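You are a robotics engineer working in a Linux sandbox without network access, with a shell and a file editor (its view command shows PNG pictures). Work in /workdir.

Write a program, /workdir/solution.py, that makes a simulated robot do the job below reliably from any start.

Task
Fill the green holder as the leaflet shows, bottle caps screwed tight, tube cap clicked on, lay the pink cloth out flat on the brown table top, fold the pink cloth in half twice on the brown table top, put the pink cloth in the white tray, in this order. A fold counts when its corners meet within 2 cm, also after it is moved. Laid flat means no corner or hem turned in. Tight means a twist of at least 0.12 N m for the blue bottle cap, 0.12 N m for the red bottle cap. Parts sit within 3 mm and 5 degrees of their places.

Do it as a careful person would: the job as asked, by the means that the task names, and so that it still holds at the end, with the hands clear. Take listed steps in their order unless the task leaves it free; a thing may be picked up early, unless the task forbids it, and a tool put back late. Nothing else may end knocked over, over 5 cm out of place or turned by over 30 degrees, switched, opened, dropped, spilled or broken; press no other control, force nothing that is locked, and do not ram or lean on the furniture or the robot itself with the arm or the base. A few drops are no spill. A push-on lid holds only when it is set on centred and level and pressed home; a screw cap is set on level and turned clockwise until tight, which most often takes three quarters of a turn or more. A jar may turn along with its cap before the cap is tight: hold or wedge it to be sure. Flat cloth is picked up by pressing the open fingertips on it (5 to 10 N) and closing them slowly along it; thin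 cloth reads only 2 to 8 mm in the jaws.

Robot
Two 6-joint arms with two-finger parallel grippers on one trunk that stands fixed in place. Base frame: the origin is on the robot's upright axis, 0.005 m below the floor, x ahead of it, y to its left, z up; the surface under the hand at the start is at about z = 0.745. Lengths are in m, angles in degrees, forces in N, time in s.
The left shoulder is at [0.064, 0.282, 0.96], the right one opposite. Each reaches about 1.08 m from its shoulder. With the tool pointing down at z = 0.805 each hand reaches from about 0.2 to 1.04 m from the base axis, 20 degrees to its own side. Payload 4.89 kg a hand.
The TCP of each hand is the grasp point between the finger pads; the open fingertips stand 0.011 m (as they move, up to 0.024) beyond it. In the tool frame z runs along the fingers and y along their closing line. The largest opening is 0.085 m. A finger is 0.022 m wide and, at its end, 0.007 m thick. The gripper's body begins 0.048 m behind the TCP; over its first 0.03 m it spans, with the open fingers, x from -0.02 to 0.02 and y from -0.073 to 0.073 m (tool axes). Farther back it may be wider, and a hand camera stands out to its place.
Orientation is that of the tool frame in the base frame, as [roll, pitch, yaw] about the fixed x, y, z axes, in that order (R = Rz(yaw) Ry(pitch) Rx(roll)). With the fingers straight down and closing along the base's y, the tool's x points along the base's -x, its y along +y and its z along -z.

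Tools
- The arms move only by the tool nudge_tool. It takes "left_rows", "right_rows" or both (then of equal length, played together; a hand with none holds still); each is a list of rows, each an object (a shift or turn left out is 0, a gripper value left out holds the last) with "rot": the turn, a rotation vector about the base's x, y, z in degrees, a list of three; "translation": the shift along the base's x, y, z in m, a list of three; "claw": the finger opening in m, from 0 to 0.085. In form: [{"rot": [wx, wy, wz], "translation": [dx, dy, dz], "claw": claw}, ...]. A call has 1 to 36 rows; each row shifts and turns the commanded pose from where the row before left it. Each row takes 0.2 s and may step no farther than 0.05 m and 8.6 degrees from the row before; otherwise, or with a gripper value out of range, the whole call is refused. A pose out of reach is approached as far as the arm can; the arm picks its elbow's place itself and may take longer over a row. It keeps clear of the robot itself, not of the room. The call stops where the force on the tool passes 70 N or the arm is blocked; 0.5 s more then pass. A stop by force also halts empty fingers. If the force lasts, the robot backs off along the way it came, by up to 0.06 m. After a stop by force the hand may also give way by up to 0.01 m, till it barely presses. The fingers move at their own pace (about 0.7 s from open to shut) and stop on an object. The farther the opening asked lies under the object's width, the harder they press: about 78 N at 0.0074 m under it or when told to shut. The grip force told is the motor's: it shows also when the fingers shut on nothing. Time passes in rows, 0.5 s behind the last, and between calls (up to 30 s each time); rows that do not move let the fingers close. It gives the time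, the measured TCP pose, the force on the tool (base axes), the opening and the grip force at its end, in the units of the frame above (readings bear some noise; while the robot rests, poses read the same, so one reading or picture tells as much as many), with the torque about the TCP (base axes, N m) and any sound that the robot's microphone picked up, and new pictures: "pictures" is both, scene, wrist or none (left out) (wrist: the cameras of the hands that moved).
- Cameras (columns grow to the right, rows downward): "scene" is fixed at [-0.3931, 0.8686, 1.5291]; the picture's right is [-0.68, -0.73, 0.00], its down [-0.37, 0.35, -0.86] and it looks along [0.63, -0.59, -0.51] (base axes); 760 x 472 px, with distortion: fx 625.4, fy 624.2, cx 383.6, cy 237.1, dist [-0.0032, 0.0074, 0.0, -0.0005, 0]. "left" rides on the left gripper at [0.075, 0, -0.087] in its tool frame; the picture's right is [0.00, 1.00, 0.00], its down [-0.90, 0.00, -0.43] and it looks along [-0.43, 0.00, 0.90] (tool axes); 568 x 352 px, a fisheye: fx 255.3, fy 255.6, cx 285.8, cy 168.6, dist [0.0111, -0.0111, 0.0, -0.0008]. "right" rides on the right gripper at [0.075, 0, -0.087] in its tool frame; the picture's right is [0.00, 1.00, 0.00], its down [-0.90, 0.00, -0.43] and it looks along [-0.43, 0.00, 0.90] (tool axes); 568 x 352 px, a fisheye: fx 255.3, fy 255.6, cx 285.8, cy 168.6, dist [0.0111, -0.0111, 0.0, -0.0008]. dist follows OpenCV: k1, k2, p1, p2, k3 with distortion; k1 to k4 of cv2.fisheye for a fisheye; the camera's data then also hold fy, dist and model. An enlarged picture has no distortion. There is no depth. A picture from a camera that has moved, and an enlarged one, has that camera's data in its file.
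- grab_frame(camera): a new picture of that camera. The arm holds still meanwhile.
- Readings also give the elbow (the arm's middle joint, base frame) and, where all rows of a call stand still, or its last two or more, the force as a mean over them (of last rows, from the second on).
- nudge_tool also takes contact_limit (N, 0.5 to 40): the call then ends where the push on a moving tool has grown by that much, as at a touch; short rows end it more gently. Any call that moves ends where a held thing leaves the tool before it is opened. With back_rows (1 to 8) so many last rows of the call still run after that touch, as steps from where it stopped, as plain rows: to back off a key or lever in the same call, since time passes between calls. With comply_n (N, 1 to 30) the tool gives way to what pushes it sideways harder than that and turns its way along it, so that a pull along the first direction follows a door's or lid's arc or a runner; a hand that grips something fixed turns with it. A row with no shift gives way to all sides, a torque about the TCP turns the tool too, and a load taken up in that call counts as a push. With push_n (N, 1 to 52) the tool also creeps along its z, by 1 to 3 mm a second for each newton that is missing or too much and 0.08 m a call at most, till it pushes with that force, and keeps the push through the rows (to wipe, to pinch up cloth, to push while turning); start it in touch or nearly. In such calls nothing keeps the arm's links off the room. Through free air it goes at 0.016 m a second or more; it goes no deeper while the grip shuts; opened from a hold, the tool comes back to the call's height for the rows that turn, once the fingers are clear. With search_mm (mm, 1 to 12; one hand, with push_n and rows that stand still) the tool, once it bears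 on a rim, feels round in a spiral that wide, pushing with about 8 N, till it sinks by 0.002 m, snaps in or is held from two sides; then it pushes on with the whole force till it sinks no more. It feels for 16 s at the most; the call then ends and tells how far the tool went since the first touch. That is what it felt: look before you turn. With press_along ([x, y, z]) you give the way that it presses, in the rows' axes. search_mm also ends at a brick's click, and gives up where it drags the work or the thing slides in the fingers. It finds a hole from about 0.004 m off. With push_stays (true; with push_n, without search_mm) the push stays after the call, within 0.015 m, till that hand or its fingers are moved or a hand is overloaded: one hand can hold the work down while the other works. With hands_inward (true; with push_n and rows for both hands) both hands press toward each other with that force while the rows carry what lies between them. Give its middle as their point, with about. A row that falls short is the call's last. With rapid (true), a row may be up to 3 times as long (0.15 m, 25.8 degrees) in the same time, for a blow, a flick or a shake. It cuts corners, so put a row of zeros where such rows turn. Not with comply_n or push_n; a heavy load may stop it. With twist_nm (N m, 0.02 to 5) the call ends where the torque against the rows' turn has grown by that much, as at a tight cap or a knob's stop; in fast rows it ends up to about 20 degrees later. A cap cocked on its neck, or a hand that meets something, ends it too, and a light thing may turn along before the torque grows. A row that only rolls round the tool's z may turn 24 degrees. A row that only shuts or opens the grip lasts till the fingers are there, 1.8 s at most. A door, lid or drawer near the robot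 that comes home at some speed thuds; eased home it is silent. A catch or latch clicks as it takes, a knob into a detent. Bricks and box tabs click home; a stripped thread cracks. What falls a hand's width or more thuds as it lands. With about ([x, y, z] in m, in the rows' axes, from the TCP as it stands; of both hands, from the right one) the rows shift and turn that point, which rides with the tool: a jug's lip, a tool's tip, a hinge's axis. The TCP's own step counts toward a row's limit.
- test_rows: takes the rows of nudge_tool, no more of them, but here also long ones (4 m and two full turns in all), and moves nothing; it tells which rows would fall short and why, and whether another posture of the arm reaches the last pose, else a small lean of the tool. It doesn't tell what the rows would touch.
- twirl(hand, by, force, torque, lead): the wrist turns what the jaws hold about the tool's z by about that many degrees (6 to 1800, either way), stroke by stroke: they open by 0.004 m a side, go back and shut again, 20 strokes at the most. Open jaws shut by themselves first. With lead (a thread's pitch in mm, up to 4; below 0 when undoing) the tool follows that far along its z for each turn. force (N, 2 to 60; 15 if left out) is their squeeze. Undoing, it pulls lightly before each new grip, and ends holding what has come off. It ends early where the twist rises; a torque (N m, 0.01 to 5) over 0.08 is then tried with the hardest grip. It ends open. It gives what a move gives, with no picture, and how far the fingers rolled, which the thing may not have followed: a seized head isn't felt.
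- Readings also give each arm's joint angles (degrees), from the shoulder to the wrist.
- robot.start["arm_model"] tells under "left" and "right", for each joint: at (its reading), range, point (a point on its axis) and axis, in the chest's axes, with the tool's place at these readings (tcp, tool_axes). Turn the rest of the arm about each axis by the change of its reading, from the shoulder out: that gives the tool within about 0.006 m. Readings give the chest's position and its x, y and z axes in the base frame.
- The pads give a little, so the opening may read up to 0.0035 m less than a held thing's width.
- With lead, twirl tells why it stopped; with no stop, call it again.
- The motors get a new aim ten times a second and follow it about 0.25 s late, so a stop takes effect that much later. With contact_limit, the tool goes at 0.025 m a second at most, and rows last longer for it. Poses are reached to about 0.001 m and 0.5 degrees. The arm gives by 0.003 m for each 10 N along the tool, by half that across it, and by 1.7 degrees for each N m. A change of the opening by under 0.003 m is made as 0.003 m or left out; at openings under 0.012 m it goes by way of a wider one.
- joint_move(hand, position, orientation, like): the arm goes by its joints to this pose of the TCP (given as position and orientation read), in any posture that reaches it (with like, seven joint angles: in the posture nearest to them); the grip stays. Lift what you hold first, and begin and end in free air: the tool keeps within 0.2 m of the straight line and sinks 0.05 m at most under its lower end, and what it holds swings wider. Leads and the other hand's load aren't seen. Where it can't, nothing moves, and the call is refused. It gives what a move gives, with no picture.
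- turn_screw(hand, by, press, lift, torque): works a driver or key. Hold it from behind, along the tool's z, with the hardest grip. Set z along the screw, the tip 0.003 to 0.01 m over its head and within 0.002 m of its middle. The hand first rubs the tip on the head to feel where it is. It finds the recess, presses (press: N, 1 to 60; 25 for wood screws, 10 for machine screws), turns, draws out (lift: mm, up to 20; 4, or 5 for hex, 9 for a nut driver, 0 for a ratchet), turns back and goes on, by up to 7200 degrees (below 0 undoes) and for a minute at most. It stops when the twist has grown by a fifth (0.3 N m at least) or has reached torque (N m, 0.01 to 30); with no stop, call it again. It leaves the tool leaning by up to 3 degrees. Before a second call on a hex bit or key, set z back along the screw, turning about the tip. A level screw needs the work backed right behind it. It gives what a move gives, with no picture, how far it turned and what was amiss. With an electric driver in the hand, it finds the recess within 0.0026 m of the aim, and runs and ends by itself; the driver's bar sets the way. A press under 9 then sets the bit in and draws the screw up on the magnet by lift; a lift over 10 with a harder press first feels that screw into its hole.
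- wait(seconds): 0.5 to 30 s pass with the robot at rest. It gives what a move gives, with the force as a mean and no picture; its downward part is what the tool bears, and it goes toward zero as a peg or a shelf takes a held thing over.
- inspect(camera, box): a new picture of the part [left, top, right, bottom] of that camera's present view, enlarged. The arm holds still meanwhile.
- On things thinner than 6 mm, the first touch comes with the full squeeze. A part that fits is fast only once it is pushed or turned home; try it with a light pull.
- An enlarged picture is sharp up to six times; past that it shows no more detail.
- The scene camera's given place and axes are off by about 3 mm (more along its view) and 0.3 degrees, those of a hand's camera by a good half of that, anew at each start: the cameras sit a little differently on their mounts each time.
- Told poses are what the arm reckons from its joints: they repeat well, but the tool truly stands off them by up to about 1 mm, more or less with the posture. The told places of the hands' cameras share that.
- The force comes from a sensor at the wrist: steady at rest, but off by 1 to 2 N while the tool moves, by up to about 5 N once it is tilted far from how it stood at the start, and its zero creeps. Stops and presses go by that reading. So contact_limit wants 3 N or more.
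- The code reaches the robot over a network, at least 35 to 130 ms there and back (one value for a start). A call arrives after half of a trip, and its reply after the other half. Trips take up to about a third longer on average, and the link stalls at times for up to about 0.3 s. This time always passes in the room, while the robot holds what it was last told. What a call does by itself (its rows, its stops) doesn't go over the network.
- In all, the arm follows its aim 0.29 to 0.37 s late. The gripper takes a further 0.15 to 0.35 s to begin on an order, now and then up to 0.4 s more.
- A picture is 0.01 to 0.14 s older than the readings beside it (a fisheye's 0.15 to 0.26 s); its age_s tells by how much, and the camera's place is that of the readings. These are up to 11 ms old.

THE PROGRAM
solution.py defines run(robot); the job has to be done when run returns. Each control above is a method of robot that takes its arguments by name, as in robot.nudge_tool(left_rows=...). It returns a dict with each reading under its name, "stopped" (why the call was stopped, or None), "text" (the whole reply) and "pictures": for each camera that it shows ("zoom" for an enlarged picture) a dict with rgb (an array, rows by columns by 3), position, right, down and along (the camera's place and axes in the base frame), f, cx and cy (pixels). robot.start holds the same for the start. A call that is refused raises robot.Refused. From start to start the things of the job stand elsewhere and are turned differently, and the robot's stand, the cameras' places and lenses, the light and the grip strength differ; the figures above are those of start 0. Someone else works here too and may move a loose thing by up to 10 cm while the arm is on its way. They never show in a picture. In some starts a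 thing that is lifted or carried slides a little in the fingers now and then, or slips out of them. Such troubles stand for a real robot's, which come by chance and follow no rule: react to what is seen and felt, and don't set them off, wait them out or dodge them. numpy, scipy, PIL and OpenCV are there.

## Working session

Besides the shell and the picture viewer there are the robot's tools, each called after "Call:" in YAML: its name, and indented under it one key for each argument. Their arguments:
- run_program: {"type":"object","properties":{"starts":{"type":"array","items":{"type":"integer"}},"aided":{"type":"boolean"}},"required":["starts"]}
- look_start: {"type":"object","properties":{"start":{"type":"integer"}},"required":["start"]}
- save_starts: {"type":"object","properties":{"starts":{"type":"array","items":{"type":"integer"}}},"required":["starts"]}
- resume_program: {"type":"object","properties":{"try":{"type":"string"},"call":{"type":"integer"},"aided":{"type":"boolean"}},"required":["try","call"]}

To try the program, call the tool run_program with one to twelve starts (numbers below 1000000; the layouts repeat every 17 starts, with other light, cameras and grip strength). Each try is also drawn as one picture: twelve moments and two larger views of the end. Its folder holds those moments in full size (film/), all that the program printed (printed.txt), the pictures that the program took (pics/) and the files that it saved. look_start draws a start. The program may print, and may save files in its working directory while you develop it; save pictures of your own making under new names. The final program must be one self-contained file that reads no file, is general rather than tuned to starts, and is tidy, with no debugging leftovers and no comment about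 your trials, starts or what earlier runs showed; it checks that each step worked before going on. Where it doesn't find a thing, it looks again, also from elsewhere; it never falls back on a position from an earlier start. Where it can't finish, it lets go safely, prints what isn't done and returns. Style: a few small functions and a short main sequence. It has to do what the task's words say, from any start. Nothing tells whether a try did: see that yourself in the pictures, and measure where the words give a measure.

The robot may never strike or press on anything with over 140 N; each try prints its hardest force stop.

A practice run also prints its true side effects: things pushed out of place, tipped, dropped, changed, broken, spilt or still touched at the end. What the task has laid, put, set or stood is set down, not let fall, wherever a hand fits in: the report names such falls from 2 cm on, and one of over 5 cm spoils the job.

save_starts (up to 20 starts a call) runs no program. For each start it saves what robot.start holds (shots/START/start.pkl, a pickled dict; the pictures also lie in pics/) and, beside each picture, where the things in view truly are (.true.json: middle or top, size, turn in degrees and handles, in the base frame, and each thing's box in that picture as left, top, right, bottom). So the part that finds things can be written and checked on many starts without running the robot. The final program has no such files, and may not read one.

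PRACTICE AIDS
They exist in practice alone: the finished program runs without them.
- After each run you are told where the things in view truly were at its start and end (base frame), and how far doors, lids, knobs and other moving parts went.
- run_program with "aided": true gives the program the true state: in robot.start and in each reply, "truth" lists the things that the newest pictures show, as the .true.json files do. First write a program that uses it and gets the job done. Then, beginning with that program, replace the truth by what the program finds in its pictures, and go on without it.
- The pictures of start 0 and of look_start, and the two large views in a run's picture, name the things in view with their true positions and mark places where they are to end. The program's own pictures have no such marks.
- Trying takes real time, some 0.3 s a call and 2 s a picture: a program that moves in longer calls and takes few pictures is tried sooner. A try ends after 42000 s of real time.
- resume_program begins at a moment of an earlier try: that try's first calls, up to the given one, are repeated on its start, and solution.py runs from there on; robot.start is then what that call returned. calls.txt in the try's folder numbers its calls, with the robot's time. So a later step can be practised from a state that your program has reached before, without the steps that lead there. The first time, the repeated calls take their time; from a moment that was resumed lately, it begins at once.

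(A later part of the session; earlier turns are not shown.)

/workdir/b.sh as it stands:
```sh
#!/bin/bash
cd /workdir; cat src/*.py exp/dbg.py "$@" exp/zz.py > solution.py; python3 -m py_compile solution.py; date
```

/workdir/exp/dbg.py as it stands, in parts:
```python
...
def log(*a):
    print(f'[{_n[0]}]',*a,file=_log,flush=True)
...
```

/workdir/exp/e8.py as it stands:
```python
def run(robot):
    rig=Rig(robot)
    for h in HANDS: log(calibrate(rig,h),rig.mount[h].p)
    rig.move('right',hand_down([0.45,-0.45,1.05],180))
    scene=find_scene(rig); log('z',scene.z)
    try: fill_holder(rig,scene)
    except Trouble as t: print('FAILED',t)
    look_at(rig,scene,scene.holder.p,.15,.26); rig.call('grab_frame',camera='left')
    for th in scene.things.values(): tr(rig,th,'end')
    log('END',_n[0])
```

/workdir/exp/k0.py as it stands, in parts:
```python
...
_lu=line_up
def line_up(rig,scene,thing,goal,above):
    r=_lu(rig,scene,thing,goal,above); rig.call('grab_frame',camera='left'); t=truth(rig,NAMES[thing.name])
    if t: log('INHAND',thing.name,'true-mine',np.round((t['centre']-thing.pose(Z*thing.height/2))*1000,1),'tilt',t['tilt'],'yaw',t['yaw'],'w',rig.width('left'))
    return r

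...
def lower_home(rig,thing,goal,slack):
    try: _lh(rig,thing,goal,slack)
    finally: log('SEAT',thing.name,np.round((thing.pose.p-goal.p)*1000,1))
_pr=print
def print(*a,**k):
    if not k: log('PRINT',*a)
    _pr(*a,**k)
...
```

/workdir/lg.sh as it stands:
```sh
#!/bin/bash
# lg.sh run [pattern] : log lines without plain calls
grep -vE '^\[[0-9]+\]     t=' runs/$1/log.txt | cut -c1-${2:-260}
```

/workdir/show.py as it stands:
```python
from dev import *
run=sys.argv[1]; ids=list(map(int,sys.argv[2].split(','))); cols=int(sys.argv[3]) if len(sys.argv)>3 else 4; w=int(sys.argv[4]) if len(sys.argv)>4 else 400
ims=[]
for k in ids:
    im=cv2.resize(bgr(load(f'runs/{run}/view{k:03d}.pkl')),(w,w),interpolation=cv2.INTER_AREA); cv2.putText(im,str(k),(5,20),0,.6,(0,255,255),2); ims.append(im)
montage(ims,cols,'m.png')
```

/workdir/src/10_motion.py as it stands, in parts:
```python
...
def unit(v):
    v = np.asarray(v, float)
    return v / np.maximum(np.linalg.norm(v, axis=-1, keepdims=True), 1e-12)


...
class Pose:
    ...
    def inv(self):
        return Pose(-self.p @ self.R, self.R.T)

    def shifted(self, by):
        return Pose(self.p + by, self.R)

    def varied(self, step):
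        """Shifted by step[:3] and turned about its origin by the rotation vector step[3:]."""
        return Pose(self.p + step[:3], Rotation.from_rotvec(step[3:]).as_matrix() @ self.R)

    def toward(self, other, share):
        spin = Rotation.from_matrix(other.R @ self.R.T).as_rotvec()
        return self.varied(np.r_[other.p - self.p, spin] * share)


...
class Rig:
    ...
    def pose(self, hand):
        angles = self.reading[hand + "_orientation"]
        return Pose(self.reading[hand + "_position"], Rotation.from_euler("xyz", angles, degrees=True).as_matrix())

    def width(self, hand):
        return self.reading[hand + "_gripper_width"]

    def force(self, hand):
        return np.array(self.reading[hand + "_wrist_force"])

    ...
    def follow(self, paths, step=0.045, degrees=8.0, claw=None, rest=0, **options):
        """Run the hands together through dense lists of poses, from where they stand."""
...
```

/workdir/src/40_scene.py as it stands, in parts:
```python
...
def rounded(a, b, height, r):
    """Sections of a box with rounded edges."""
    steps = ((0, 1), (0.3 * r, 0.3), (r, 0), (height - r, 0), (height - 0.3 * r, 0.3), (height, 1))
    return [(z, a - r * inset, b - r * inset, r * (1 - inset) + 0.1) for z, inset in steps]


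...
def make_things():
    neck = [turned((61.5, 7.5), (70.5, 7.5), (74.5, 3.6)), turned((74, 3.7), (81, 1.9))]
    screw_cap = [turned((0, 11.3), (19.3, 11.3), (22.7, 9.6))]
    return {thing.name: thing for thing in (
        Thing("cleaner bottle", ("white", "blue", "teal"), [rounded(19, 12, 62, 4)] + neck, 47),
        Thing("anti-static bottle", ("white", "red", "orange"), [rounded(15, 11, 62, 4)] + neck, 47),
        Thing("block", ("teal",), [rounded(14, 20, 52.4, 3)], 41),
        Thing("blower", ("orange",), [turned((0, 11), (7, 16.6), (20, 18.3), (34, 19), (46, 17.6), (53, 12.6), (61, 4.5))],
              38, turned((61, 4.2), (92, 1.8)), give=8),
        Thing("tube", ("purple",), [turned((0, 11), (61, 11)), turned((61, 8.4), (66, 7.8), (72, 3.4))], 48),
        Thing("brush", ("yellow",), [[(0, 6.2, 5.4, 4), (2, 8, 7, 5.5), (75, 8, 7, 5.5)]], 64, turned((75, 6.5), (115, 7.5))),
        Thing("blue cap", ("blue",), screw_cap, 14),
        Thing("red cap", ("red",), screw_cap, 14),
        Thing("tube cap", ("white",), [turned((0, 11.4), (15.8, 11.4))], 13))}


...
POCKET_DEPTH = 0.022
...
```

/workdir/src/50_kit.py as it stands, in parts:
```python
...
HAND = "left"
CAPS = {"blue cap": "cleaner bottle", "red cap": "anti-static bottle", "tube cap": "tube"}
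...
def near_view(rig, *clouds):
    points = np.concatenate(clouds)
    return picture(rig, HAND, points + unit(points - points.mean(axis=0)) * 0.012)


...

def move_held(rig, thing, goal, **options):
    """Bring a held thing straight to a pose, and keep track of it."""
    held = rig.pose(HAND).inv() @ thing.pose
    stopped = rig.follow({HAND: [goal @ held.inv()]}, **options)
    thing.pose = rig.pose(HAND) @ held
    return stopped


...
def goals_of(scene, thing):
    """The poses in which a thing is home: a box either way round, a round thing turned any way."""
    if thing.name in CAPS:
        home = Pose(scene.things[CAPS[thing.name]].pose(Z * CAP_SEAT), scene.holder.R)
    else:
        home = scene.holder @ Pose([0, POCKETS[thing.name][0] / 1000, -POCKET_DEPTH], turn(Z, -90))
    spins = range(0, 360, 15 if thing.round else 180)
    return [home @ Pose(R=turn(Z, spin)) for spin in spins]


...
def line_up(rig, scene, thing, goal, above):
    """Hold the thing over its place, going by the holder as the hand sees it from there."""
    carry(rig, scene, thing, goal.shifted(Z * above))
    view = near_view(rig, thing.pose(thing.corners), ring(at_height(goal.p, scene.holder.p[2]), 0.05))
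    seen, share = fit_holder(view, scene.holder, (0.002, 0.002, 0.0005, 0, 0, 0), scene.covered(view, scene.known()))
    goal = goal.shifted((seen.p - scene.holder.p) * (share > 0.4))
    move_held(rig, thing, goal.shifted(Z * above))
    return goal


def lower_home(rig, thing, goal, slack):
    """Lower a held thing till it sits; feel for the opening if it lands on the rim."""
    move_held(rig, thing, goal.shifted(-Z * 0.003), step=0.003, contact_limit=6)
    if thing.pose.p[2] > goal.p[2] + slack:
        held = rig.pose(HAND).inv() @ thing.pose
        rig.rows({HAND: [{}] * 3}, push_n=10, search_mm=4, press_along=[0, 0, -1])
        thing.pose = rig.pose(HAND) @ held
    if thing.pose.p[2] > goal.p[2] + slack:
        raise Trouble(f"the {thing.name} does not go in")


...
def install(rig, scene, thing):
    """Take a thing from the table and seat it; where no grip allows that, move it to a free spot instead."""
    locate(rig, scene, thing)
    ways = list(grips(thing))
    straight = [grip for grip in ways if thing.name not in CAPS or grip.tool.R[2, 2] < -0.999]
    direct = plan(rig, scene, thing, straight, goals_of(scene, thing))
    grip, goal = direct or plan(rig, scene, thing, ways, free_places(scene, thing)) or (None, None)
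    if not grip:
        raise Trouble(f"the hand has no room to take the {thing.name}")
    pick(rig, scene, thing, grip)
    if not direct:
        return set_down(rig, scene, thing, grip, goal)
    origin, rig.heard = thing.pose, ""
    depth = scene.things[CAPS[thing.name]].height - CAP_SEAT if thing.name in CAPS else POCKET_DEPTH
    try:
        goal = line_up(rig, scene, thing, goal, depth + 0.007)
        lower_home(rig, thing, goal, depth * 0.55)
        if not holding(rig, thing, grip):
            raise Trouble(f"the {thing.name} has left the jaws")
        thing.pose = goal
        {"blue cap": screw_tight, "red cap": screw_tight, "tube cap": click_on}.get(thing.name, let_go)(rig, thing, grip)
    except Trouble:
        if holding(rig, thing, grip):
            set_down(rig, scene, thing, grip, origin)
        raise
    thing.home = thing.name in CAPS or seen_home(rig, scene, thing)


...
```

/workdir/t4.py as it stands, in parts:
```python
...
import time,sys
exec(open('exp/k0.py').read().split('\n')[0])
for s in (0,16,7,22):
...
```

View /workdir/m.png

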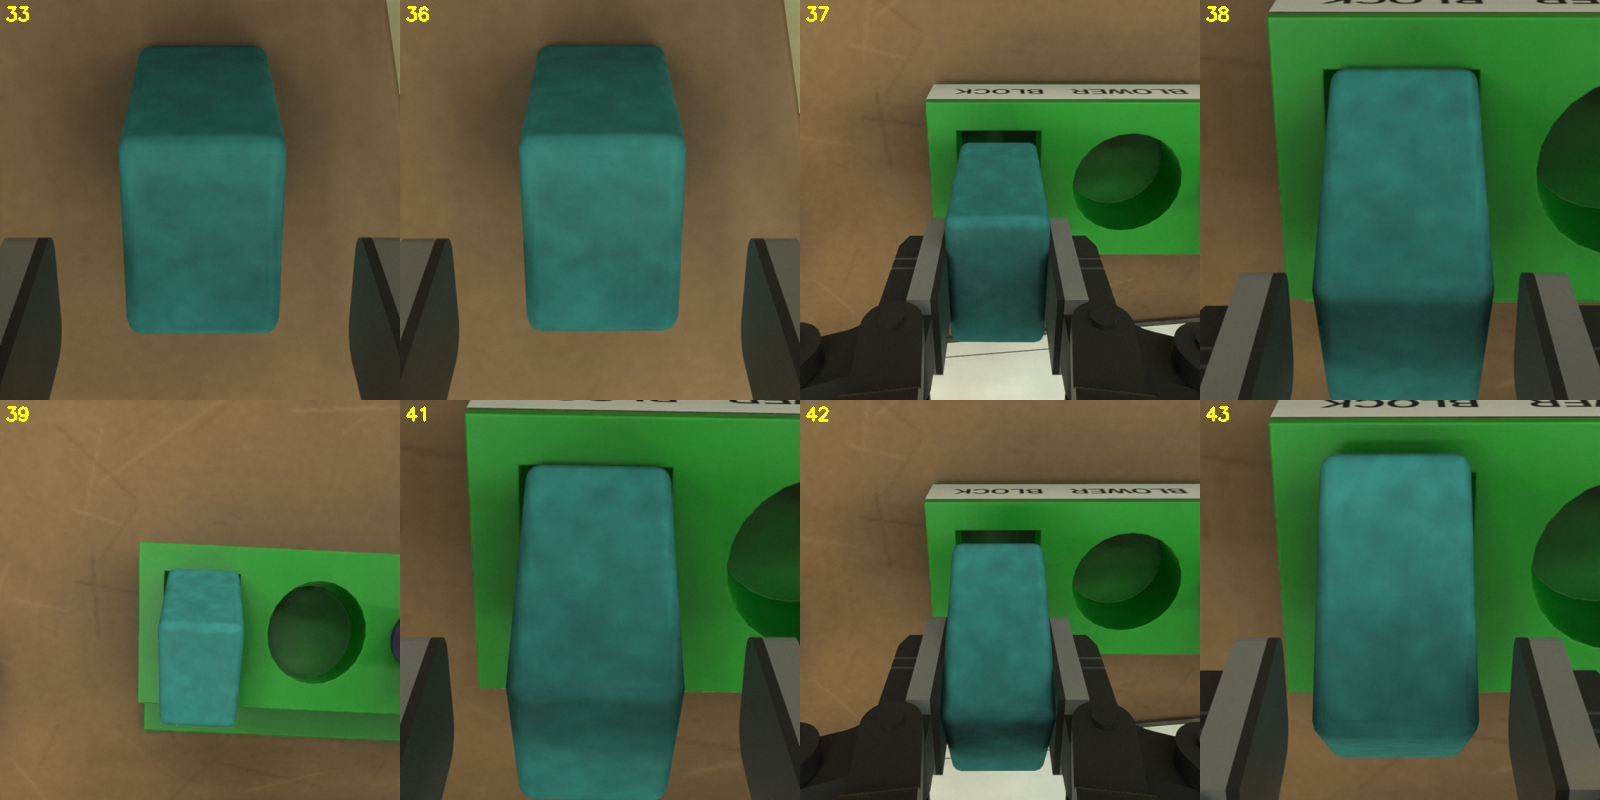

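```bash
cd /workdir && python3 - <<'E'
p='src/40_scene.py'; s=open(p).read()
s=s.replace('[rounded(14, 20, 52.4, 3)], 41),','[rounded(14, 20, 52.4, 3)], 39, give=9),')
open(p,'w').write(s)
p='src/50_kit.py'; s=open(p).read()
s=s.replace('''def move_held(rig, thing, goal, **options):
    """Bring a held thing straight to a pose, and keep track of it."""
    held = rig.pose(HAND).inv() @ thing.pose
    stopped = rig.follow({HAND: [goal @ held.inv()]}, **options)
''','''def move_held(rig, thing, *stops, **options):
    """Bring a held thing straight through poses, and keep track of it."""
    held = rig.pose(HAND).inv() @ thing.pose
    way = [a.toward(b, share) for a, b in zip((thing.pose,) + stops, stops) for share in (0.25, 0.5, 0.75, 1)]
    stopped = rig.follow({HAND: [pose @ held.inv() for pose in way]}, **options)
''')
s=s.replace('''    goal = goal.shifted((seen.p - scene.holder.p) * (share > 0.4))
    move_held(rig, thing, goal.shifted(Z * above))
    return goal
''','''    if share < 0.4 or rig.pose(HAND).R[2, 2] > -0.8:
        return goal
    return goal.shifted(seen.p - scene.holder.p)


def corner_first(rig, scene, thing, goal):
    """Dip the foot's corner into the pocket, bring it up against the walls and stand the thing up there."""
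    lead, mouth = scene.holder.R @ unit([-1, -1, 0]), goal.shifted(Z * POCKET_DEPTH)
    tipped = lambda aside, up, degrees: mouth.varied(np.r_[lead * aside + Z * up, np.cross(Z, lead) * np.radians(degrees)])
    move_held(rig, thing, tipped(-0.003, 0.007, 7), step=0.004, degrees=2)
    move_held(rig, thing, tipped(-0.003, -0.0005, 7), tipped(0.0015, -0.0005, 7), tipped(0.0015, -0.0025, 0),
              tipped(0, -0.004, 0), step=0.0015, degrees=1)
''')
s=s.replace('''        lower_home(rig, thing, goal, depth * 0.55)
''','''        if thing.name in CAPS:
            move_held(rig, thing, goal.shifted(Z * (depth + 0.005)))
        else:
            corner_first(rig, scene, thing, goal)
        lower_home(rig, thing, goal, depth * 0.55)
''')
s=s.replace("goal.shifted(-Z * 0.003), step=0.003, contact_limit=6)","goal.shifted(-Z * 0.003), step=0.002, contact_limit=6)")
open(p,'w').write(s)
p='exp/k0.py'; s=open(p).read()
s=s.replace('''    finally: log('SEAT',thing.name,np.round((thing.pose.p-goal.p)*1000,1))''','''    finally:
        v=near_view(rig,thing.pose(thing.corners)); v.id; pickle.dump((thing.name,thing.pose.p,thing.pose.R),open(f'held{v.id:03d}.pkl','wb'))
        log('SEAT',thing.name,'v',v.id,np.round((thing.pose.p-goal.p)*1000,1),'F',rig.force('left'))''')
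s+='''
_pk=pick
def pick(rig,scene,thing,grip):
    _pk(rig,scene,thing,grip); v=near_view(rig,thing.pose(thing.corners)); log('GRIP',thing.name,'v',v.id,rig.width('left'),rig.reading['left_grip_force'])
    pickle.dump((thing.name,thing.pose.p,thing.pose.R),open(f'held{v.id:03d}.pkl','wb'))
'''
s=s.replace("r=_lu(rig,scene,thing,goal,above); rig.call","r=_lu(rig,scene,thing,goal,above); pickle.dump((thing.name,thing.pose.p,thing.pose.R),open(f'held{len(_views)-1:03d}.pkl','wb')); rig.call")
open(p,'w').write(s)
E
./b.sh exp/k0.py exp/e8.py
cat > ks.sh <<'E'
#!/bin/bash
# ks.sh RUNPREFIX : kit summary per start
for d in runs/$1*; do echo "== $d $(grep -c 'search_mm' $d/log.txt) searches; $(grep -o 't=[0-9.]*' $d/log.txt | tail -1)"
grep -E "PRINT|CRASH|Error" $d/log.txt | cut -c1-150
grep 'search_mm' $d/log.txt | sed -E 's/^(\[[0-9]+\]).*first touch: (\[[^]]*\]).*/   search \1 \2/' | cut -c1-90
grep INHAND $d/log.txt | python3 -c "
import sys,re
for l in sys.stdin:
    v=[float(x) for x in re.search(r'true-mine \[(.*?)\]',l).group(1).split()]; t=int(re.search(r'tilt (\d+)',l).group(1))
    if max(map(abs,v))>1.7 or t>1: print('  ',l.strip()[:90])"
echo "   tops" $(grep TOP $d/log.txt | awk '{print $NF}') " tilts" $(grep 'TRUE end' $d/log.txt | sed -E 's/.*\], [-0-9.]+, ([0-9]+), \[.*mine.*/\1/' | cut -c1-12)
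done
E
chmod +x ks.sh
```

```text
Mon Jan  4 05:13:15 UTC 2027
```

Call:
run_program:
  starts: [5]
  aided: true

```text
start 5: the program ran to its end; ended at 407 s after 191 calls; force stops 0; side effects: none; picture: runs/017_start5/film.png
truly, at the start (base frame, m): cleaner dropper bottle middle [0.627, 0.224, 0.79], turned -103.0 degrees; anti-static dropper bottle middle [0.814, 0.061, 0.79], turned 144.0 degrees; yellow dusting brush middle [0.683, 0.193, 0.756], turned 83.0 degrees; purple swab tube middle [0.636, 0.083, 0.785], turned -5.0 degrees; orange dust blower middle [0.741, 0.437, 0.795], turned -173.0 degrees; teal polishing block middle [0.536, 0.228, 0.775], turned 164.0 degrees; blue bottle cap middle [0.587, 0.334, 0.761], turned 125.0 degrees; red bottle cap middle [0.704, 0.309, 0.761], turned 167.0 degrees; white tube cap middle [0.5, 0.098, 0.757], turned -20.0 degrees; pink cloth middle [0.777, -0.052, 0.767], its own corners [[0.792, 0.008, 0.75], [0.838, -0.08, 0.757], [0.817, -0.175, 0.75], [0.727, -0.027, 0.766]], 28% lying open; brown table top top [0.827, -0.087, 0.75], turned -93.0 degrees; tray top [0.662, -0.41, 0.753], turned -93.0 degrees; white tray middle [0.662, -0.41, 0.759], turned -93.0 degrees; wiping kit leaflet middle [0.973, 0.076, 0.882], turned -86.0 degrees
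truly, at the end (base frame, m): cleaner dropper bottle middle [0.786, 0.328, 0.794], turned -94.0 degrees; anti-static dropper bottle middle [0.784, 0.282, 0.794], turned -93.0 degrees; yellow dusting brush middle [0.783, 0.249, 0.811], turned 58.0 degrees; purple swab tube middle [0.781, 0.218, 0.79], turned -65.0 degrees; orange dust blower middle [0.779, 0.175, 0.799], turned 96.0 degrees; teal polishing block middle [0.776, 0.129, 0.779], turned 88.0 degrees; blue bottle cap middle [0.786, 0.328, 0.827], turned -160.0 degrees; red bottle cap middle [0.784, 0.282, 0.827], turned -149.0 degrees; white tube cap middle [0.781, 0.218, 0.824], turned -83.0 degrees; pink cloth middle [0.777, -0.052, 0.767], its own corners [[0.792, 0.008, 0.75], [0.838, -0.08, 0.757], [0.817, -0.175, 0.75], [0.727, -0.027, 0.766]], 28% lying open; brown table top top [0.827, -0.087, 0.75], turned -93.0 degrees; tray top [0.662, -0.41, 0.753], turned -93.0 degrees; wiping kit leaflet middle [0.973, 0.076, 0.882], turned -86.0 degrees; white tray middle [0.662, -0.41, 0.759], turned -93.0 degrees
```

```bash
cd /workdir && ./ks.sh 017; ./lg.sh 017_start5 110 | grep -E "SEAT|GRIP|holder"
```

```text
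== runs/017_start5 0 searches; t=406.8
   tops -0.7 -0.0 2.2  tilts 0 0 0 0 0 0 0 0 0
[5]   FIT holder v 2 0.43 d [-5.7  1.3  6.7]
[5]   FIT holder v 2 0.72 d [-5.4  0.8  6.1]
[5]   FIT holder v 2 0.19 d [-16.2  27.1  22.1]
[5]   FIT holder v 2 0.38 d [ 28.  -45.3 -41.3]
[7]   FIT holder v 3 0.82 d [ 0.1 -0.2 -0.7]
[29] GRIP cleaner bottle v 13 0.0239 22.0
[31]   FIT holder v 14 0.78 d [-0.3 -0.3  0.6]
[36] SEAT cleaner bottle v 15 [ 0.5  0.3 -0.4] F [ 0.6 -0.2  0.3]
[47] GRIP anti-static bottle v 19 0.0221 24.3
[49]   FIT holder v 20 0.69 d [-0.3  0.   0.2]
[54] SEAT anti-static bottle v 21 [-0.2 -0.   0. ] F [0.  0.4 0.2]
[65] GRIP blue cap v 25 0.0229 24.6
[67]   FIT holder v 26 0.67 d [-0.2  0.3  0.4]
[71] SEAT blue cap v 27 [ 0.6 -0.3  5.5] F [0.4 0.4 0.4]
[84] GRIP red cap v 30 0.0229 25.0
[86]   FIT holder v 31 0.66 d [-0.   0.4  0.4]
[90] SEAT red cap v 32 [ 0.8 -0.   6.1] F [0.5 0.  0.7]
[105] GRIP brush v 36 0.0161 24.7
[107]   FIT holder v 37 0.89 d [-3.2 -2.9  2.1]
[112] SEAT brush v 38 [-0.1 -0.2  0.2] F [-3.1  0.4 -3.6]
[123] GRIP tube v 42 0.0221 19.3
[125]   FIT holder v 43 0.60 d [ 0.  -0.5  0.4]
[130] SEAT tube v 44 [ 0.1 -0.1 -0.2] F [-0.8 -0.2  2.7]
[141] GRIP tube cap v 48 0.0229 24.7
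[143]   FIT holder v 49 0.64 d [-0.2 -2.5 -1.3]
[147] SEAT tube cap v 50 [-0.1  0.2  2.5] F [0.8 0.6 0.8]
[160] GRIP block v 53 0.0239 29.2
[162]   FIT holder v 54 0.75 d [-0.5 -0.4  1.1]
[167] SEAT block v 55 [ 0.4  0.2 -0.8] F [1.3 0.6 0.3]
[178] GRIP blower v 59 0.0328 15.0
[180]   FIT holder v 60 0.65 d [-0.2 -0.8 -0.1]
[185] SEAT blower v 61 [0.5 0.3 0.2] F [ 0.2  0.4 -0.1]
```

```bash
cd /workdir && python3 - <<'E'
p='src/50_kit.py'; s=open(p).read()
s=s.replace("(0.002, 0.002, 0.0005, 0, 0, 0)","(0.002, 0.002, 0, 0, 0, 0)")
s=s.replace("if share < 0.4 or rig.pose(HAND).R[2, 2] > -0.8:","if share < 0.4 or rig.pose(HAND).R[2, 2] > -0.8 or thing.name in CAPS:")
open(p,'w').write(s)
E
./b.sh exp/k0.py exp/e8.py
```

```text
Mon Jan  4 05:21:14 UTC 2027
```

Call:
run_program:
  starts: [1,2,3,4,6,8,9,10,11,12]
  aided: true

```text
start 1: the program ran to its end; ended at 491 s after 270 calls; force stops 0; side effects: none; picture: runs/018_start1/film.png
truly, at the start (base frame, m): cleaner dropper bottle middle [0.771, 0.395, 0.785], turned 53.0 degrees; anti-static dropper bottle middle [0.764, 0.035, 0.785], turned 130.0 degrees; yellow dusting brush middle [0.66, 0.276, 0.752], turned 93.0 degrees; purple swab tube middle [0.85, 0.028, 0.781], turned 88.0 degrees; orange dust blower middle [0.682, -0.021, 0.791], turned 74.0 degrees; teal polishing block middle [0.735, 0.113, 0.771], turned -5.0 degrees; blue bottle cap middle [0.801, 0.093, 0.756], turned -146.0 degrees; red bottle cap middle [0.761, -0.029, 0.756], turned -161.0 degrees; white tube cap middle [0.759, 0.241, 0.753], turned -67.0 degrees; pink cloth middle [0.83, -0.057, 0.762], its own corners [[0.853, 0.005, 0.746], [0.889, -0.086, 0.746], [0.856, -0.187, 0.746], [0.777, -0.021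, 0.768]], 30% lying open; brown table top top [0.911, -0.059, 0.745], turned -88.0 degrees; tray top [0.773, -0.394, 0.749], turned -88.0 degrees; white tray middle [0.773, -0.394, 0.755], turned -88.0 degrees
truly, at the end (base frame, m): cleaner dropper bottle middle [0.837, 0.352, 0.789], turned 90.0 degrees; anti-static dropper bottle middle [0.839, 0.307, 0.789], turned 92.0 degrees; yellow dusting brush middle [0.66, 0.276, 0.752], turned 93.0 degrees; purple swab tube middle [0.85, 0.028, 0.781], turned 88.0 degrees; orange dust blower middle [0.682, -0.021, 0.791], turned 74.0 degrees; teal polishing block middle [0.735, 0.113, 0.771], turned -5.0 degrees; blue bottle cap middle [0.837, 0.352, 0.823], turned -56.0 degrees; red bottle cap middle [0.761, -0.029, 0.756], turned -161.0 degrees; white tube cap middle [0.759, 0.241, 0.753], turned -67.0 degrees; pink cloth middle [0.83, -0.057, 0.762], its own corners [[0.853, 0.005, 0.746], [0.889, -0.086, 0.746], [0.856, -0.187, 0.746], [0.777, -0.021, 0.768]], 30% lying open; brown table top top [0.911, -0.059, 0.745], turned -88.0 degrees; tray top [0.773, -0.394, 0.749], turned -88.0 degrees; wiping kit leaflet middle [1.047, 0.245, 0.877], turned -102.0 degrees; white tray middle [0.773, -0.394, 0.755], turned -88.0 degrees
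Trying again: the blue cap is no longer where it was
Trying again: the red cap was not found
Trying again: the red cap was not found
Trying again: the red cap was not found
Trying again: the red cap was not found
Trying again: the red cap was not found
Trying again: the red cap was not found
FAILED the red cap is not in its place

start 2: the program ran to its end; ended at 396 s after 179 calls; force stops 0; side effects: none; picture: runs/018_start2/film.png
truly, at the start (base frame, m): cleaner dropper bottle middle [0.646, 0.298, 0.785], turned -1.0 degrees; anti-static dropper bottle middle [0.573, 0.154, 0.785], turned 64.0 degrees; yellow dusting brush middle [0.688, 0.41, 0.752], turned 119.0 degrees; purple swab tube middle [0.538, 0.099, 0.781], turned 175.0 degrees; orange dust blower middle [0.638, 0.01, 0.791], turned -38.0 degrees; teal polishing block middle [0.564, 0.403, 0.771], turned -147.0 degrees; blue bottle cap middle [0.677, 0.086, 0.756], turned 100.0 degrees; red bottle cap middle [0.624, 0.195, 0.756], turned -74.0 degrees; white tube cap middle [0.635, 0.504, 0.753], turned 64.0 degrees; pink cloth middle [0.694, -0.066, 0.762], its own corners [[0.692, 0.002, 0.746], [0.77, -0.064, 0.747], [0.789, -0.159, 0.746], [0.614, -0.071, 0.746]], 33% lying open; brown table top top [0.833, -0.053, 0.745], turned -91.0 degrees; tray top [0.676, -0.379, 0.749], turned -91.0 degrees; white tray middle [0.676, -0.379, 0.755], turned -91.0 degrees; wiping kit leaflet middle [0.993, 0.075, 0.877], turned -85.0 degrees
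truly, at the end (base frame, m): cleaner dropper bottle middle [0.781, 0.362, 0.789], turned 88.0 degrees; anti-static dropper bottle middle [0.78, 0.316, 0.789], turned 87.0 degrees; yellow dusting brush middle [0.78, 0.282, 0.806], turned 59.0 degrees; purple swab tube middle [0.779, 0.252, 0.785], turned 115.0 degrees; orange dust blower middle [0.778, 0.209, 0.795], turned -80.0 degrees; teal polishing block middle [0.777, 0.162, 0.775], turned -91.0 degrees; blue bottle cap middle [0.781, 0.362, 0.823], turned -153.0 degrees; red bottle cap middle [0.78, 0.316, 0.823], turned 24.0 degrees; white tube cap middle [0.779, 0.252, 0.819], turned -55.0 degrees; pink cloth middle [0.694, -0.066, 0.762], its own corners [[0.692, 0.002, 0.746], [0.77, -0.064, 0.747], [0.789, -0.159, 0.746], [0.614, -0.071, 0.746]], 33% lying open; brown table top top [0.833, -0.053, 0.745], turned -91.0 degrees; tray top [0.676, -0.379, 0.749], turned -91.0 degrees; wiping kit leaflet middle [0.993, 0.075, 0.877], turned -85.0 degrees; white tray middle [0.676, -0.379, 0.755], turned -91.0 degrees

start 3: the program ran to its end; ended at 305 s after 145 calls; force stops 0; side effects: none; picture: runs/018_start3/film.png
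truly, at the start (base frame, m): cleaner dropper bottle middle [0.531, 0.426, 0.776], turned -77.0 degrees; anti-static dropper bottle middle [0.576, 0.209, 0.776], turned 166.0 degrees; yellow dusting brush middle [0.51, 0.246, 0.743], turned 108.0 degrees; purple swab tube middle [0.587, 0.093, 0.772], turned 38.0 degrees; orange dust blower middle [0.507, -0.009, 0.782], turned -54.0 degrees; teal polishing block middle [0.456, 0.164, 0.762], turned -180.0 degrees; blue bottle cap middle [0.621, -0.009, 0.747], turned -100.0 degrees; red bottle cap middle [0.574, 0.507, 0.747], turned -122.0 degrees; white tube cap middle [0.539, 0.08, 0.744], turned 7.0 degrees; pink cloth middle [0.717, -0.079, 0.753], its own corners [[0.717, -0.016, 0.737], [0.78, -0.111, 0.746], [0.793, -0.164, 0.737], [0.651, -0.083, 0.737]], 26% lying open; brown table top top [0.783, -0.023, 0.736], turned -85.0 degrees; tray top [0.66, -0.364, 0.74], turned -85.0 degrees; wiping kit leaflet middle [0.906, 0.167, 0.868], turned -84.0 degrees; white tray middle [0.66, -0.364, 0.746], turned -85.0 degrees
truly, at the end (base frame, m): cleaner dropper bottle middle [0.577, 0.467, 0.755], turned 158.0 degrees; anti-static dropper bottle middle [0.576, 0.209, 0.776], turned 166.0 degrees; yellow dusting brush middle [0.51, 0.246, 0.743], turned 108.0 degrees; purple swab tube middle [0.587, 0.093, 0.772], turned 38.0 degrees; orange dust blower middle [0.507, -0.009, 0.782], turned -54.0 degrees; teal polishing block middle [0.456, 0.164, 0.762], turned -180.0 degrees; blue bottle cap middle [0.621, -0.009, 0.747], turned -100.0 degrees; red bottle cap middle [0.574, 0.508, 0.747], turned -123.0 degrees; white tube cap middle [0.539, 0.08, 0.744], turned 7.0 degrees; pink cloth middle [0.717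, -0.079, 0.753], its own corners [[0.717, -0.016, 0.737], [0.78, -0.111, 0.746], [0.793, -0.164, 0.737], [0.651, -0.083, 0.737]], 26% lying open; brown table top top [0.783, -0.023, 0.736], turned -85.0 degrees; tray top [0.66, -0.364, 0.74], turned -85.0 degrees; wiping kit leaflet middle [0.906, 0.167, 0.868], turned -84.0 degrees; white tray middle [0.66, -0.364, 0.746], turned -85.0 degrees
Trying again: the hand was stopped on its way: stopped in row 7 (left hand): the held thing left the tool; the commanded pose is now the measured one
Trying again: the cleaner bottle was not found
Trying again: the cleaner bottle was not found
Trying again: the cleaner bottle was not found
Trying again: the cleaner bottle was not found
Trying again: the cleaner bottle was not found
FAILED the cleaner bottle is not in its place

start 4: the program ran to its end; ended at 389 s after 186 calls; force stops 0; side effects: none; picture: runs/018_start4/film.png
truly, at the start (base frame, m): cleaner dropper bottle middle [0.679, 0.454, 0.781], turned -79.0 degrees; anti-static dropper bottle middle [0.707, 0.061, 0.781], turned -43.0 degrees; yellow dusting brush middle [0.598, 0.411, 0.747], turned 85.0 degrees; purple swab tube middle [0.702, 0.197, 0.776], turned -23.0 degrees; orange dust blower middle [0.564, 0.171, 0.786], turned -131.0 degrees; teal polishing block middle [0.58, 0.281, 0.766], turned -173.0 degrees; blue bottle cap middle [0.63, 0.277, 0.752], turned -25.0 degrees; red bottle cap middle [0.529, 0.432, 0.752], turned 18.0 degrees; white tube cap middle [0.661, 0.508, 0.748], turned -117.0 degrees; pink cloth middle [0.854, 0.024, 0.756], its own corners [[0.846, 0.093, 0.741], [0.914, 0.021, 0.741], [0.939, -0.08, 0.741], [0.778, 0.028, 0.741]], 31%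 lying open; brown table top top [0.858, 0.049, 0.74], turned -86.0 degrees; tray top [0.732, -0.291, 0.744], turned -86.0 degrees; white tray middle [0.732, -0.291, 0.75], turned -86.0 degrees
truly, at the end (base frame, m): cleaner dropper bottle middle [0.769, 0.456, 0.785], turned -86.0 degrees; anti-static dropper bottle middle [0.772, 0.411, 0.785], turned 94.0 degrees; yellow dusting brush middle [0.774, 0.377, 0.802], turned 49.0 degrees; purple swab tube middle [0.776, 0.347, 0.78], turned -93.0 degrees; orange dust blower middle [0.78, 0.304, 0.79], turned -172.0 degrees; teal polishing block middle [0.782, 0.258, 0.77], turned -87.0 degrees; blue bottle cap middle [0.769, 0.456, 0.818], turned 32.0 degrees; red bottle cap middle [0.772, 0.411, 0.818], turned 99.0 degrees; white tube cap middle [0.776, 0.347, 0.814], turned -65.0 degrees; pink cloth middle [0.854, 0.024, 0.756], its own corners [[0.846, 0.093, 0.741], [0.914, 0.021, 0.741], [0.939, -0.08, 0.741], [0.778, 0.028, 0.741]], 31% lying open; brown table top top [0.858, 0.049, 0.74], turned -86.0 degrees; tray top [0.732, -0.291, 0.744], turned -86.0 degrees; wiping kit leaflet middle [1.0, 0.264, 0.873], turned -74.0 degrees; white tray middle [0.732, -0.291, 0.75], turned -86.0 degrees
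Trying again: the fingers met something at the blue cap

start 6: the program ran to its end; ended at 396 s after 195 calls; force stops 0; side effects: none; picture: runs/018_start6/film.png
truly, at the start (base frame, m): cleaner dropper bottle middle [0.67, 0.203, 0.782], turned 97.0 degrees; anti-static dropper bottle middle [0.816, 0.439, 0.782], turned -89.0 degrees; yellow dusting brush middle [0.547, 0.352, 0.749], turned 97.0 degrees; purple swab tube middle [0.564, 0.139, 0.778], turned 50.0 degrees; orange dust blower middle [0.686, 0.34, 0.788], turned -91.0 degrees; teal polishing block middle [0.764, 0.09, 0.768], turned 157.0 degrees; blue bottle cap middle [0.662, 0.407, 0.753], turned 69.0 degrees; red bottle cap middle [0.668, 0.279, 0.753], turned 72.0 degrees; white tube cap middle [0.581, 0.185, 0.75], turned 121.0 degrees; pink cloth middle [0.791, -0.087, 0.758], its own corners [[0.814, -0.033, 0.742], [0.85, -0.124, 0.742], [0.829, -0.207, 0.742], [0.733, -0.062, 0.744]], 29% lying open; brown table top top [0.805, -0.058, 0.742], turned -96.0 degrees; tray top [0.62, -0.369, 0.746], turned -96.0 degrees; white tray middle [0.62, -0.369, 0.752], turned -96.0 degrees
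truly, at the end (base frame, m): cleaner dropper bottle middle [0.791, 0.359, 0.786], turned -95.0 degrees; anti-static dropper bottle middle [0.786, 0.314, 0.786], turned -98.0 degrees; yellow dusting brush middle [0.783, 0.28, 0.803], turned 32.0 degrees; purple swab tube middle [0.564, 0.139, 0.778], turned 50.0 degrees; orange dust blower middle [0.686, 0.34, 0.788], turned -91.0 degrees; teal polishing block middle [0.764, 0.09, 0.768], turned 157.0 degrees; blue bottle cap middle [0.791, 0.359, 0.819], turned 171.0 degrees; red bottle cap middle [0.786, 0.314, 0.819], turned 125.0 degrees; white tube cap middle [0.581, 0.185, 0.75], turned 121.0 degrees; pink cloth middle [0.791, -0.087, 0.758], its own corners [[0.814, -0.033, 0.742], [0.85, -0.124, 0.742], [0.829, -0.207, 0.742], [0.733, -0.062, 0.744]], 29% lying open; brown table top top [0.805, -0.058, 0.742], turned -96.0 degrees; tray top [0.62, -0.369, 0.746], turned -96.0 degrees; wiping kit leaflet middle [0.976, 0.233, 0.874], turned -87.0 degrees; white tray middle [0.62, -0.369, 0.752], turned -96.0 degrees
Trying again: the brush was not found
Trying again: the brush was not found
Trying again: the brush was not found
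Trying again: the brush was not found
Trying again: the brush was not found
FAILED the brush is not in its place

start 8: the program ran to its end; ended at 504 s after 234 calls; force stops 0; side effects: none; picture: runs/018_start8/film.png
truly, at the start (base frame, m): cleaner dropper bottle middle [0.732, 0.073, 0.774], turned -70.0 degrees; anti-static dropper bottle middle [0.767, 0.514, 0.774], turned -53.0 degrees; yellow dusting brush middle [0.629, 0.345, 0.74], turned 110.0 degrees; purple swab tube middle [0.772, 0.32, 0.769], turned 56.0 degrees; orange dust blower middle [0.867, 0.063, 0.779], turned -68.0 degrees; teal polishing block middle [0.673, 0.159, 0.759], turned 173.0 degrees; blue bottle cap middle [0.818, 0.45, 0.745], turned -14.0 degrees; red bottle cap middle [0.72, 0.384, 0.745], turned -108.0 degrees; white tube cap middle [0.751, 0.208, 0.741], turned 5.0 degrees; pink cloth middle [0.871, -0.081, 0.751], its own corners [[0.851, -0.015, 0.734], [0.938, -0.081, 0.738], [0.973, -0.178, 0.734], [0.787, -0.093, 0.734]], 32% lying open; tray top [0.822, -0.358, 0.737], turned -87.0 degrees; white tray middle [0.822, -0.358, 0.743], turned -87.0 degrees
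truly, at the end (base frame, m): cleaner dropper bottle middle [0.871, 0.389, 0.778], turned 92.0 degrees; anti-static dropper bottle middle [0.874, 0.344, 0.778], turned 92.0 degrees; yellow dusting brush middle [0.874, 0.31, 0.795], turned 63.0 degrees; purple swab tube middle [0.877, 0.28, 0.773], turned -15.0 degrees; orange dust blower middle [0.88, 0.237, 0.783], turned -110.0 degrees; teal polishing block middle [0.881, 0.191, 0.763], turned -87.0 degrees; blue bottle cap middle [0.871, 0.389, 0.811], turned 78.0 degrees; red bottle cap middle [0.874, 0.344, 0.811], turned -22.0 degrees; white tube cap middle [0.877, 0.28, 0.807], turned -63.0 degrees; pink cloth middle [0.871, -0.081, 0.751], its own corners [[0.851, -0.015, 0.734], [0.938, -0.081, 0.738], [0.973, -0.178, 0.734], [0.787, -0.093, 0.734]], 32% lying open; brown table top top [0.953, -0.02, 0.733], turned -87.0 degrees; tray top [0.822, -0.358, 0.737], turned -87.0 degrees; wiping kit leaflet middle [1.095, 0.164, 0.866], turned -75.0 degrees
Trying again: the hand was stopped on its way: stopped in row 19 (left hand): the held thing left the tool; the commanded pose is now the measured one
Trying again: the cleaner bottle was not found
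Trying again: the hand was stopped on its way: stopped in row 7 (left hand): the held thing left the tool; the commanded pose is now the measured one

start 9: the program ran to its end; ended at 496 s after 270 calls; force stops 0; side effects: none; picture: runs/018_start9/film.png
truly, at the start (base frame, m): cleaner dropper bottle middle [0.747, 0.419, 0.78], turned -9.0 degrees; anti-static dropper bottle middle [0.708, -0.035, 0.78], turned -110.0 degrees; yellow dusting brush middle [0.616, 0.288, 0.747], turned 83.0 degrees; purple swab tube middle [0.669, 0.287, 0.776], turned -21.0 degrees; orange dust blower middle [0.718, 0.117, 0.786], turned 32.0 degrees; teal polishing block middle [0.606, 0.001, 0.766], turned 171.0 degrees; blue bottle cap middle [0.552, 0.187, 0.751], turned 135.0 degrees; red bottle cap middle [0.559, 0.089, 0.751], turned -127.0 degrees; white tube cap middle [0.567, 0.242, 0.748], turned 156.0 degrees; pink cloth middle [0.675, -0.144, 0.756], its own corners [[0.695, -0.084, 0.741], [0.73, -0.184, 0.743], [0.711, -0.27, 0.741], [0.617, -0.116, 0.741]], 30% lying open; brown table top top [0.806, -0.131, 0.74], turned -95.0 degrees; tray top [0.628, -0.446, 0.744], turned -95.0 degrees; white tray middle [0.628, -0.446, 0.75], turned -95.0 degrees
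truly, at the end (base frame, m): cleaner dropper bottle middle [0.783, 0.285, 0.784], turned 85.0 degrees; anti-static dropper bottle middle [0.708, -0.035, 0.78], turned -110.0 degrees; yellow dusting brush middle [0.616, 0.288, 0.747], turned 83.0 degrees; purple swab tube middle [0.669, 0.287, 0.776], turned -21.0 degrees; orange dust blower middle [0.718, 0.117, 0.786], turned 32.0 degrees; teal polishing block middle [0.606, 0.001, 0.766], turned 171.0 degrees; blue bottle cap middle [0.552, 0.187, 0.751], turned 135.0 degrees; red bottle cap middle [0.559, 0.089, 0.751], turned -127.0 degrees; white tube cap middle [0.567, 0.242, 0.748], turned 156.0 degrees; pink cloth middle [0.675, -0.144, 0.756], its own corners [[0.695, -0.084, 0.741], [0.73, -0.184, 0.743], [0.711, -0.27, 0.741], [0.617, -0.116, 0.741]], 30% lying open; brown table top top [0.806, -0.131, 0.74], turned -95.0 degrees; tray top [0.628, -0.446, 0.744], turned -95.0 degrees; wiping kit leaflet middle [1.025, 0.099, 0.872], turned -101.0 degrees; white tray middle [0.628, -0.446, 0.75], turned -95.0 degrees
Trying again: the anti-static bottle was not found
Trying again: the anti-static bottle was not found
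Trying again: the anti-static bottle was not found
Trying again: the anti-static bottle was not found
Trying again: the anti-static bottle was not found
Trying again: the anti-static bottle was not found
FAILED the anti-static bottle is not in its place

start 10: the program ran to its end; ended at 933 s after 197 calls; force stops 0; side effects: none; picture: runs/018_start10/film.png
truly, at the start (base frame, m): cleaner dropper bottle middle [0.646, 0.278, 0.777], turned -122.0 degrees; anti-static dropper bottle middle [0.571, 0.332, 0.777], turned -171.0 degrees; yellow dusting brush middle [0.522, 0.293, 0.744], turned 90.0 degrees; purple swab tube middle [0.527, 0.206, 0.773], turned 81.0 degrees; orange dust blower middle [0.648, -0.017, 0.783], turned -34.0 degrees; teal polishing block middle [0.588, 0.444, 0.763], turned 143.0 degrees; blue bottle cap middle [0.576, 0.174, 0.748], turned -175.0 degrees; red bottle cap middle [0.555, 0.037, 0.748], turned -148.0 degrees; white tube cap middle [0.656, 0.124, 0.745], turned 1.0 degrees; pink cloth middle [0.658, -0.137, 0.753], its own corners [[0.667, -0.08, 0.738], [0.727, -0.158, 0.738], [0.715, -0.253, 0.738], [0.602, -0.123, 0.742]], 29% lying open; brown table top top [0.774, -0.081, 0.737], turned -93.0 degrees; tray top [0.607, -0.403, 0.741], turned -93.0 degrees; white tray middle [0.607, -0.403, 0.747], turned -93.0 degrees; wiping kit leaflet middle [0.914, 0.103, 0.869], turned -92.0 degrees
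truly, at the end (base frame, m): cleaner dropper bottle middle [0.734, 0.334, 0.781], turned -93.0 degrees; anti-static dropper bottle middle [0.732, 0.289, 0.781], turned -93.0 degrees; yellow dusting brush middle [0.522, 0.293, 0.744], turned 90.0 degrees; purple swab tube middle [0.527, 0.206, 0.773], turned 81.0 degrees; orange dust blower middle [0.648, -0.017, 0.783], turned -34.0 degrees; teal polishing block middle [0.588, 0.444, 0.763], turned 143.0 degrees; blue bottle cap middle [0.504, 0.148, 0.748], turned -65.0 degrees; red bottle cap middle [0.555, 0.037, 0.748], turned -148.0 degrees; white tube cap middle [0.656, 0.124, 0.745], turned 1.0 degrees; pink cloth middle [0.658, -0.137, 0.753], its own corners [[0.667, -0.08, 0.738], [0.727, -0.158, 0.738], [0.715, -0.253, 0.738], [0.602, -0.123, 0.742]], 29% lying open; brown table top top [0.774, -0.081, 0.737], turned -93.0 degrees; tray top [0.607, -0.403, 0.741], turned -93.0 degrees; wiping kit leaflet middle [0.914, 0.103, 0.869], turned -92.0 degrees; white tray middle [0.607, -0.403, 0.747], turned -93.0 degrees
Trying again: the blue cap did not screw down tight
Trying again: the blue cap did not screw down tight
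Trying again: the blue cap did not screw down tight
Trying again: the blue cap is no longer where it was
Trying again: the blue cap did not screw down tight
Trying again: the blue cap did not screw down tight
FAILED the blue cap is not in its place

start 11: the program ran to its end; ended at 411 s after 195 calls; force stops 0; side effects: none; picture: runs/018_start11/film.png
truly, at the start (base frame, m): cleaner dropper bottle middle [0.575, 0.297, 0.771], turned 47.0 degrees; anti-static dropper bottle middle [0.669, 0.069, 0.771], turned 106.0 degrees; yellow dusting brush middle [0.49, 0.291, 0.737], turned 91.0 degrees; purple swab tube middle [0.583, 0.4, 0.766], turned -93.0 degrees; orange dust blower middle [0.547, 0.033, 0.776], turned 87.0 degrees; teal polishing block middle [0.6, 0.237, 0.756], turned -120.0 degrees; blue bottle cap middle [0.537, 0.136, 0.742], turned -5.0 degrees; red bottle cap middle [0.539, 0.199, 0.742], turned -71.0 degrees; white tube cap middle [0.464, 0.171, 0.738], turned 103.0 degrees; pink cloth middle [0.728, -0.08, 0.745], its own corners [[0.729, -0.019, 0.731], [0.794, -0.094, 0.731], [0.805, -0.187, 0.731], [0.666, -0.074, 0.733]], 31% lying open; brown table top top [0.776, -0.091, 0.73], turned -92.0 degrees; tray top [0.614, -0.415, 0.734], turned -92.0 degrees; wiping kit leaflet middle [0.903, 0.245, 0.863], turned -87.0 degrees; white tray middle [0.614, -0.415, 0.74], turned -92.0 degrees
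truly, at the end (base frame, m): cleaner dropper bottle middle [0.732, 0.324, 0.775], turned 89.0 degrees; anti-static dropper bottle middle [0.73, 0.278, 0.775], turned -92.0 degrees; yellow dusting brush middle [0.728, 0.245, 0.792], turned 58.0 degrees; purple swab tube middle [0.583, 0.4, 0.766], turned -93.0 degrees; orange dust blower middle [0.547, 0.033, 0.776], turned 87.0 degrees; teal polishing block middle [0.6, 0.237, 0.756], turned -120.0 degrees; blue bottle cap middle [0.732, 0.324, 0.808], turned 98.0 degrees; red bottle cap middle [0.73, 0.278, 0.808], turned 27.0 degrees; white tube cap middle [0.464, 0.171, 0.738], turned 103.0 degrees; pink cloth middle [0.728, -0.08, 0.745], its own corners [[0.729, -0.019, 0.731], [0.794, -0.094, 0.731], [0.805, -0.187, 0.731], [0.666, -0.074, 0.733]], 31% lying open; brown table top top [0.776, -0.091, 0.73], turned -92.0 degrees; tray top [0.614, -0.415, 0.734], turned -92.0 degrees; wiping kit leaflet middle [0.903, 0.245, 0.863], turned -87.0 degrees; white tray middle [0.614, -0.415, 0.74], turned -92.0 degrees
Trying again: the brush was not found
Trying again: the brush was not found
Trying again: the brush was not found
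Trying again: the brush was not found
Trying again: the brush was not found
FAILED the brush is not in its place

start 12: the program ran to its end; ended at 412 s after 188 calls; force stops 0; side effects: none; picture: runs/018_start12/film.png
truly, at the start (base frame, m): cleaner dropper bottle middle [0.769, 0.109, 0.788], turned -34.0 degrees; anti-static dropper bottle middle [0.75, 0.439, 0.788], turned 174.0 degrees; yellow dusting brush middle [0.568, 0.337, 0.754], turned 75.0 degrees; purple swab tube middle [0.714, 0.111, 0.783], turned 170.0 degrees; orange dust blower middle [0.735, 0.334, 0.793], turned -18.0 degrees; teal polishing block middle [0.599, 0.222, 0.773], turned 3.0 degrees; blue bottle cap middle [0.736, 0.19, 0.759], turned 40.0 degrees; red bottle cap middle [0.656, 0.212, 0.759], turned 46.0 degrees; white tube cap middle [0.661, 0.285, 0.755], turned -150.0 degrees; pink cloth middle [0.787, -0.061, 0.762], its own corners [[0.78, 0.01, 0.748], [0.856, -0.033, 0.748], [0.888, -0.177, 0.748], [0.653, -0.083, 0.748]], 39% lying open; brown table top top [0.887, -0.047, 0.747], turned -87.0 degrees; tray top [0.754, -0.385, 0.751], turned -87.0 degrees; white tray middle [0.754, -0.385, 0.757], turned -87.0 degrees
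truly, at the end (base frame, m): cleaner dropper bottle middle [0.804, 0.362, 0.792], turned 92.0 degrees; anti-static dropper bottle middle [0.807, 0.316, 0.792], turned 92.0 degrees; yellow dusting brush middle [0.809, 0.282, 0.809], turned 48.0 degrees; purple swab tube middle [0.811, 0.252, 0.787], turned 117.0 degrees; orange dust blower middle [0.813, 0.209, 0.797], turned -75.0 degrees; teal polishing block middle [0.816, 0.163, 0.777], turned 94.0 degrees; blue bottle cap middle [0.804, 0.362, 0.825], turned 147.0 degrees; red bottle cap middle [0.807, 0.316, 0.825], turned -28.0 degrees; white tube cap middle [0.811, 0.252, 0.821], turned 140.0 degrees; pink cloth middle [0.787, -0.061, 0.762], its own corners [[0.78, 0.01, 0.748], [0.856, -0.033, 0.748], [0.888, -0.177, 0.748], [0.653, -0.083, 0.748]], 39% lying open; brown table top top [0.887, -0.047, 0.747], turned -87.0 degrees; tray top [0.754, -0.385, 0.751], turned -87.0 degrees; wiping kit leaflet middle [1.039, 0.153, 0.88], turned -97.0 degrees; white tray middle [0.754, -0.385, 0.757], turned -87.0 degrees
Trying again: the brush is no longer where it was
```

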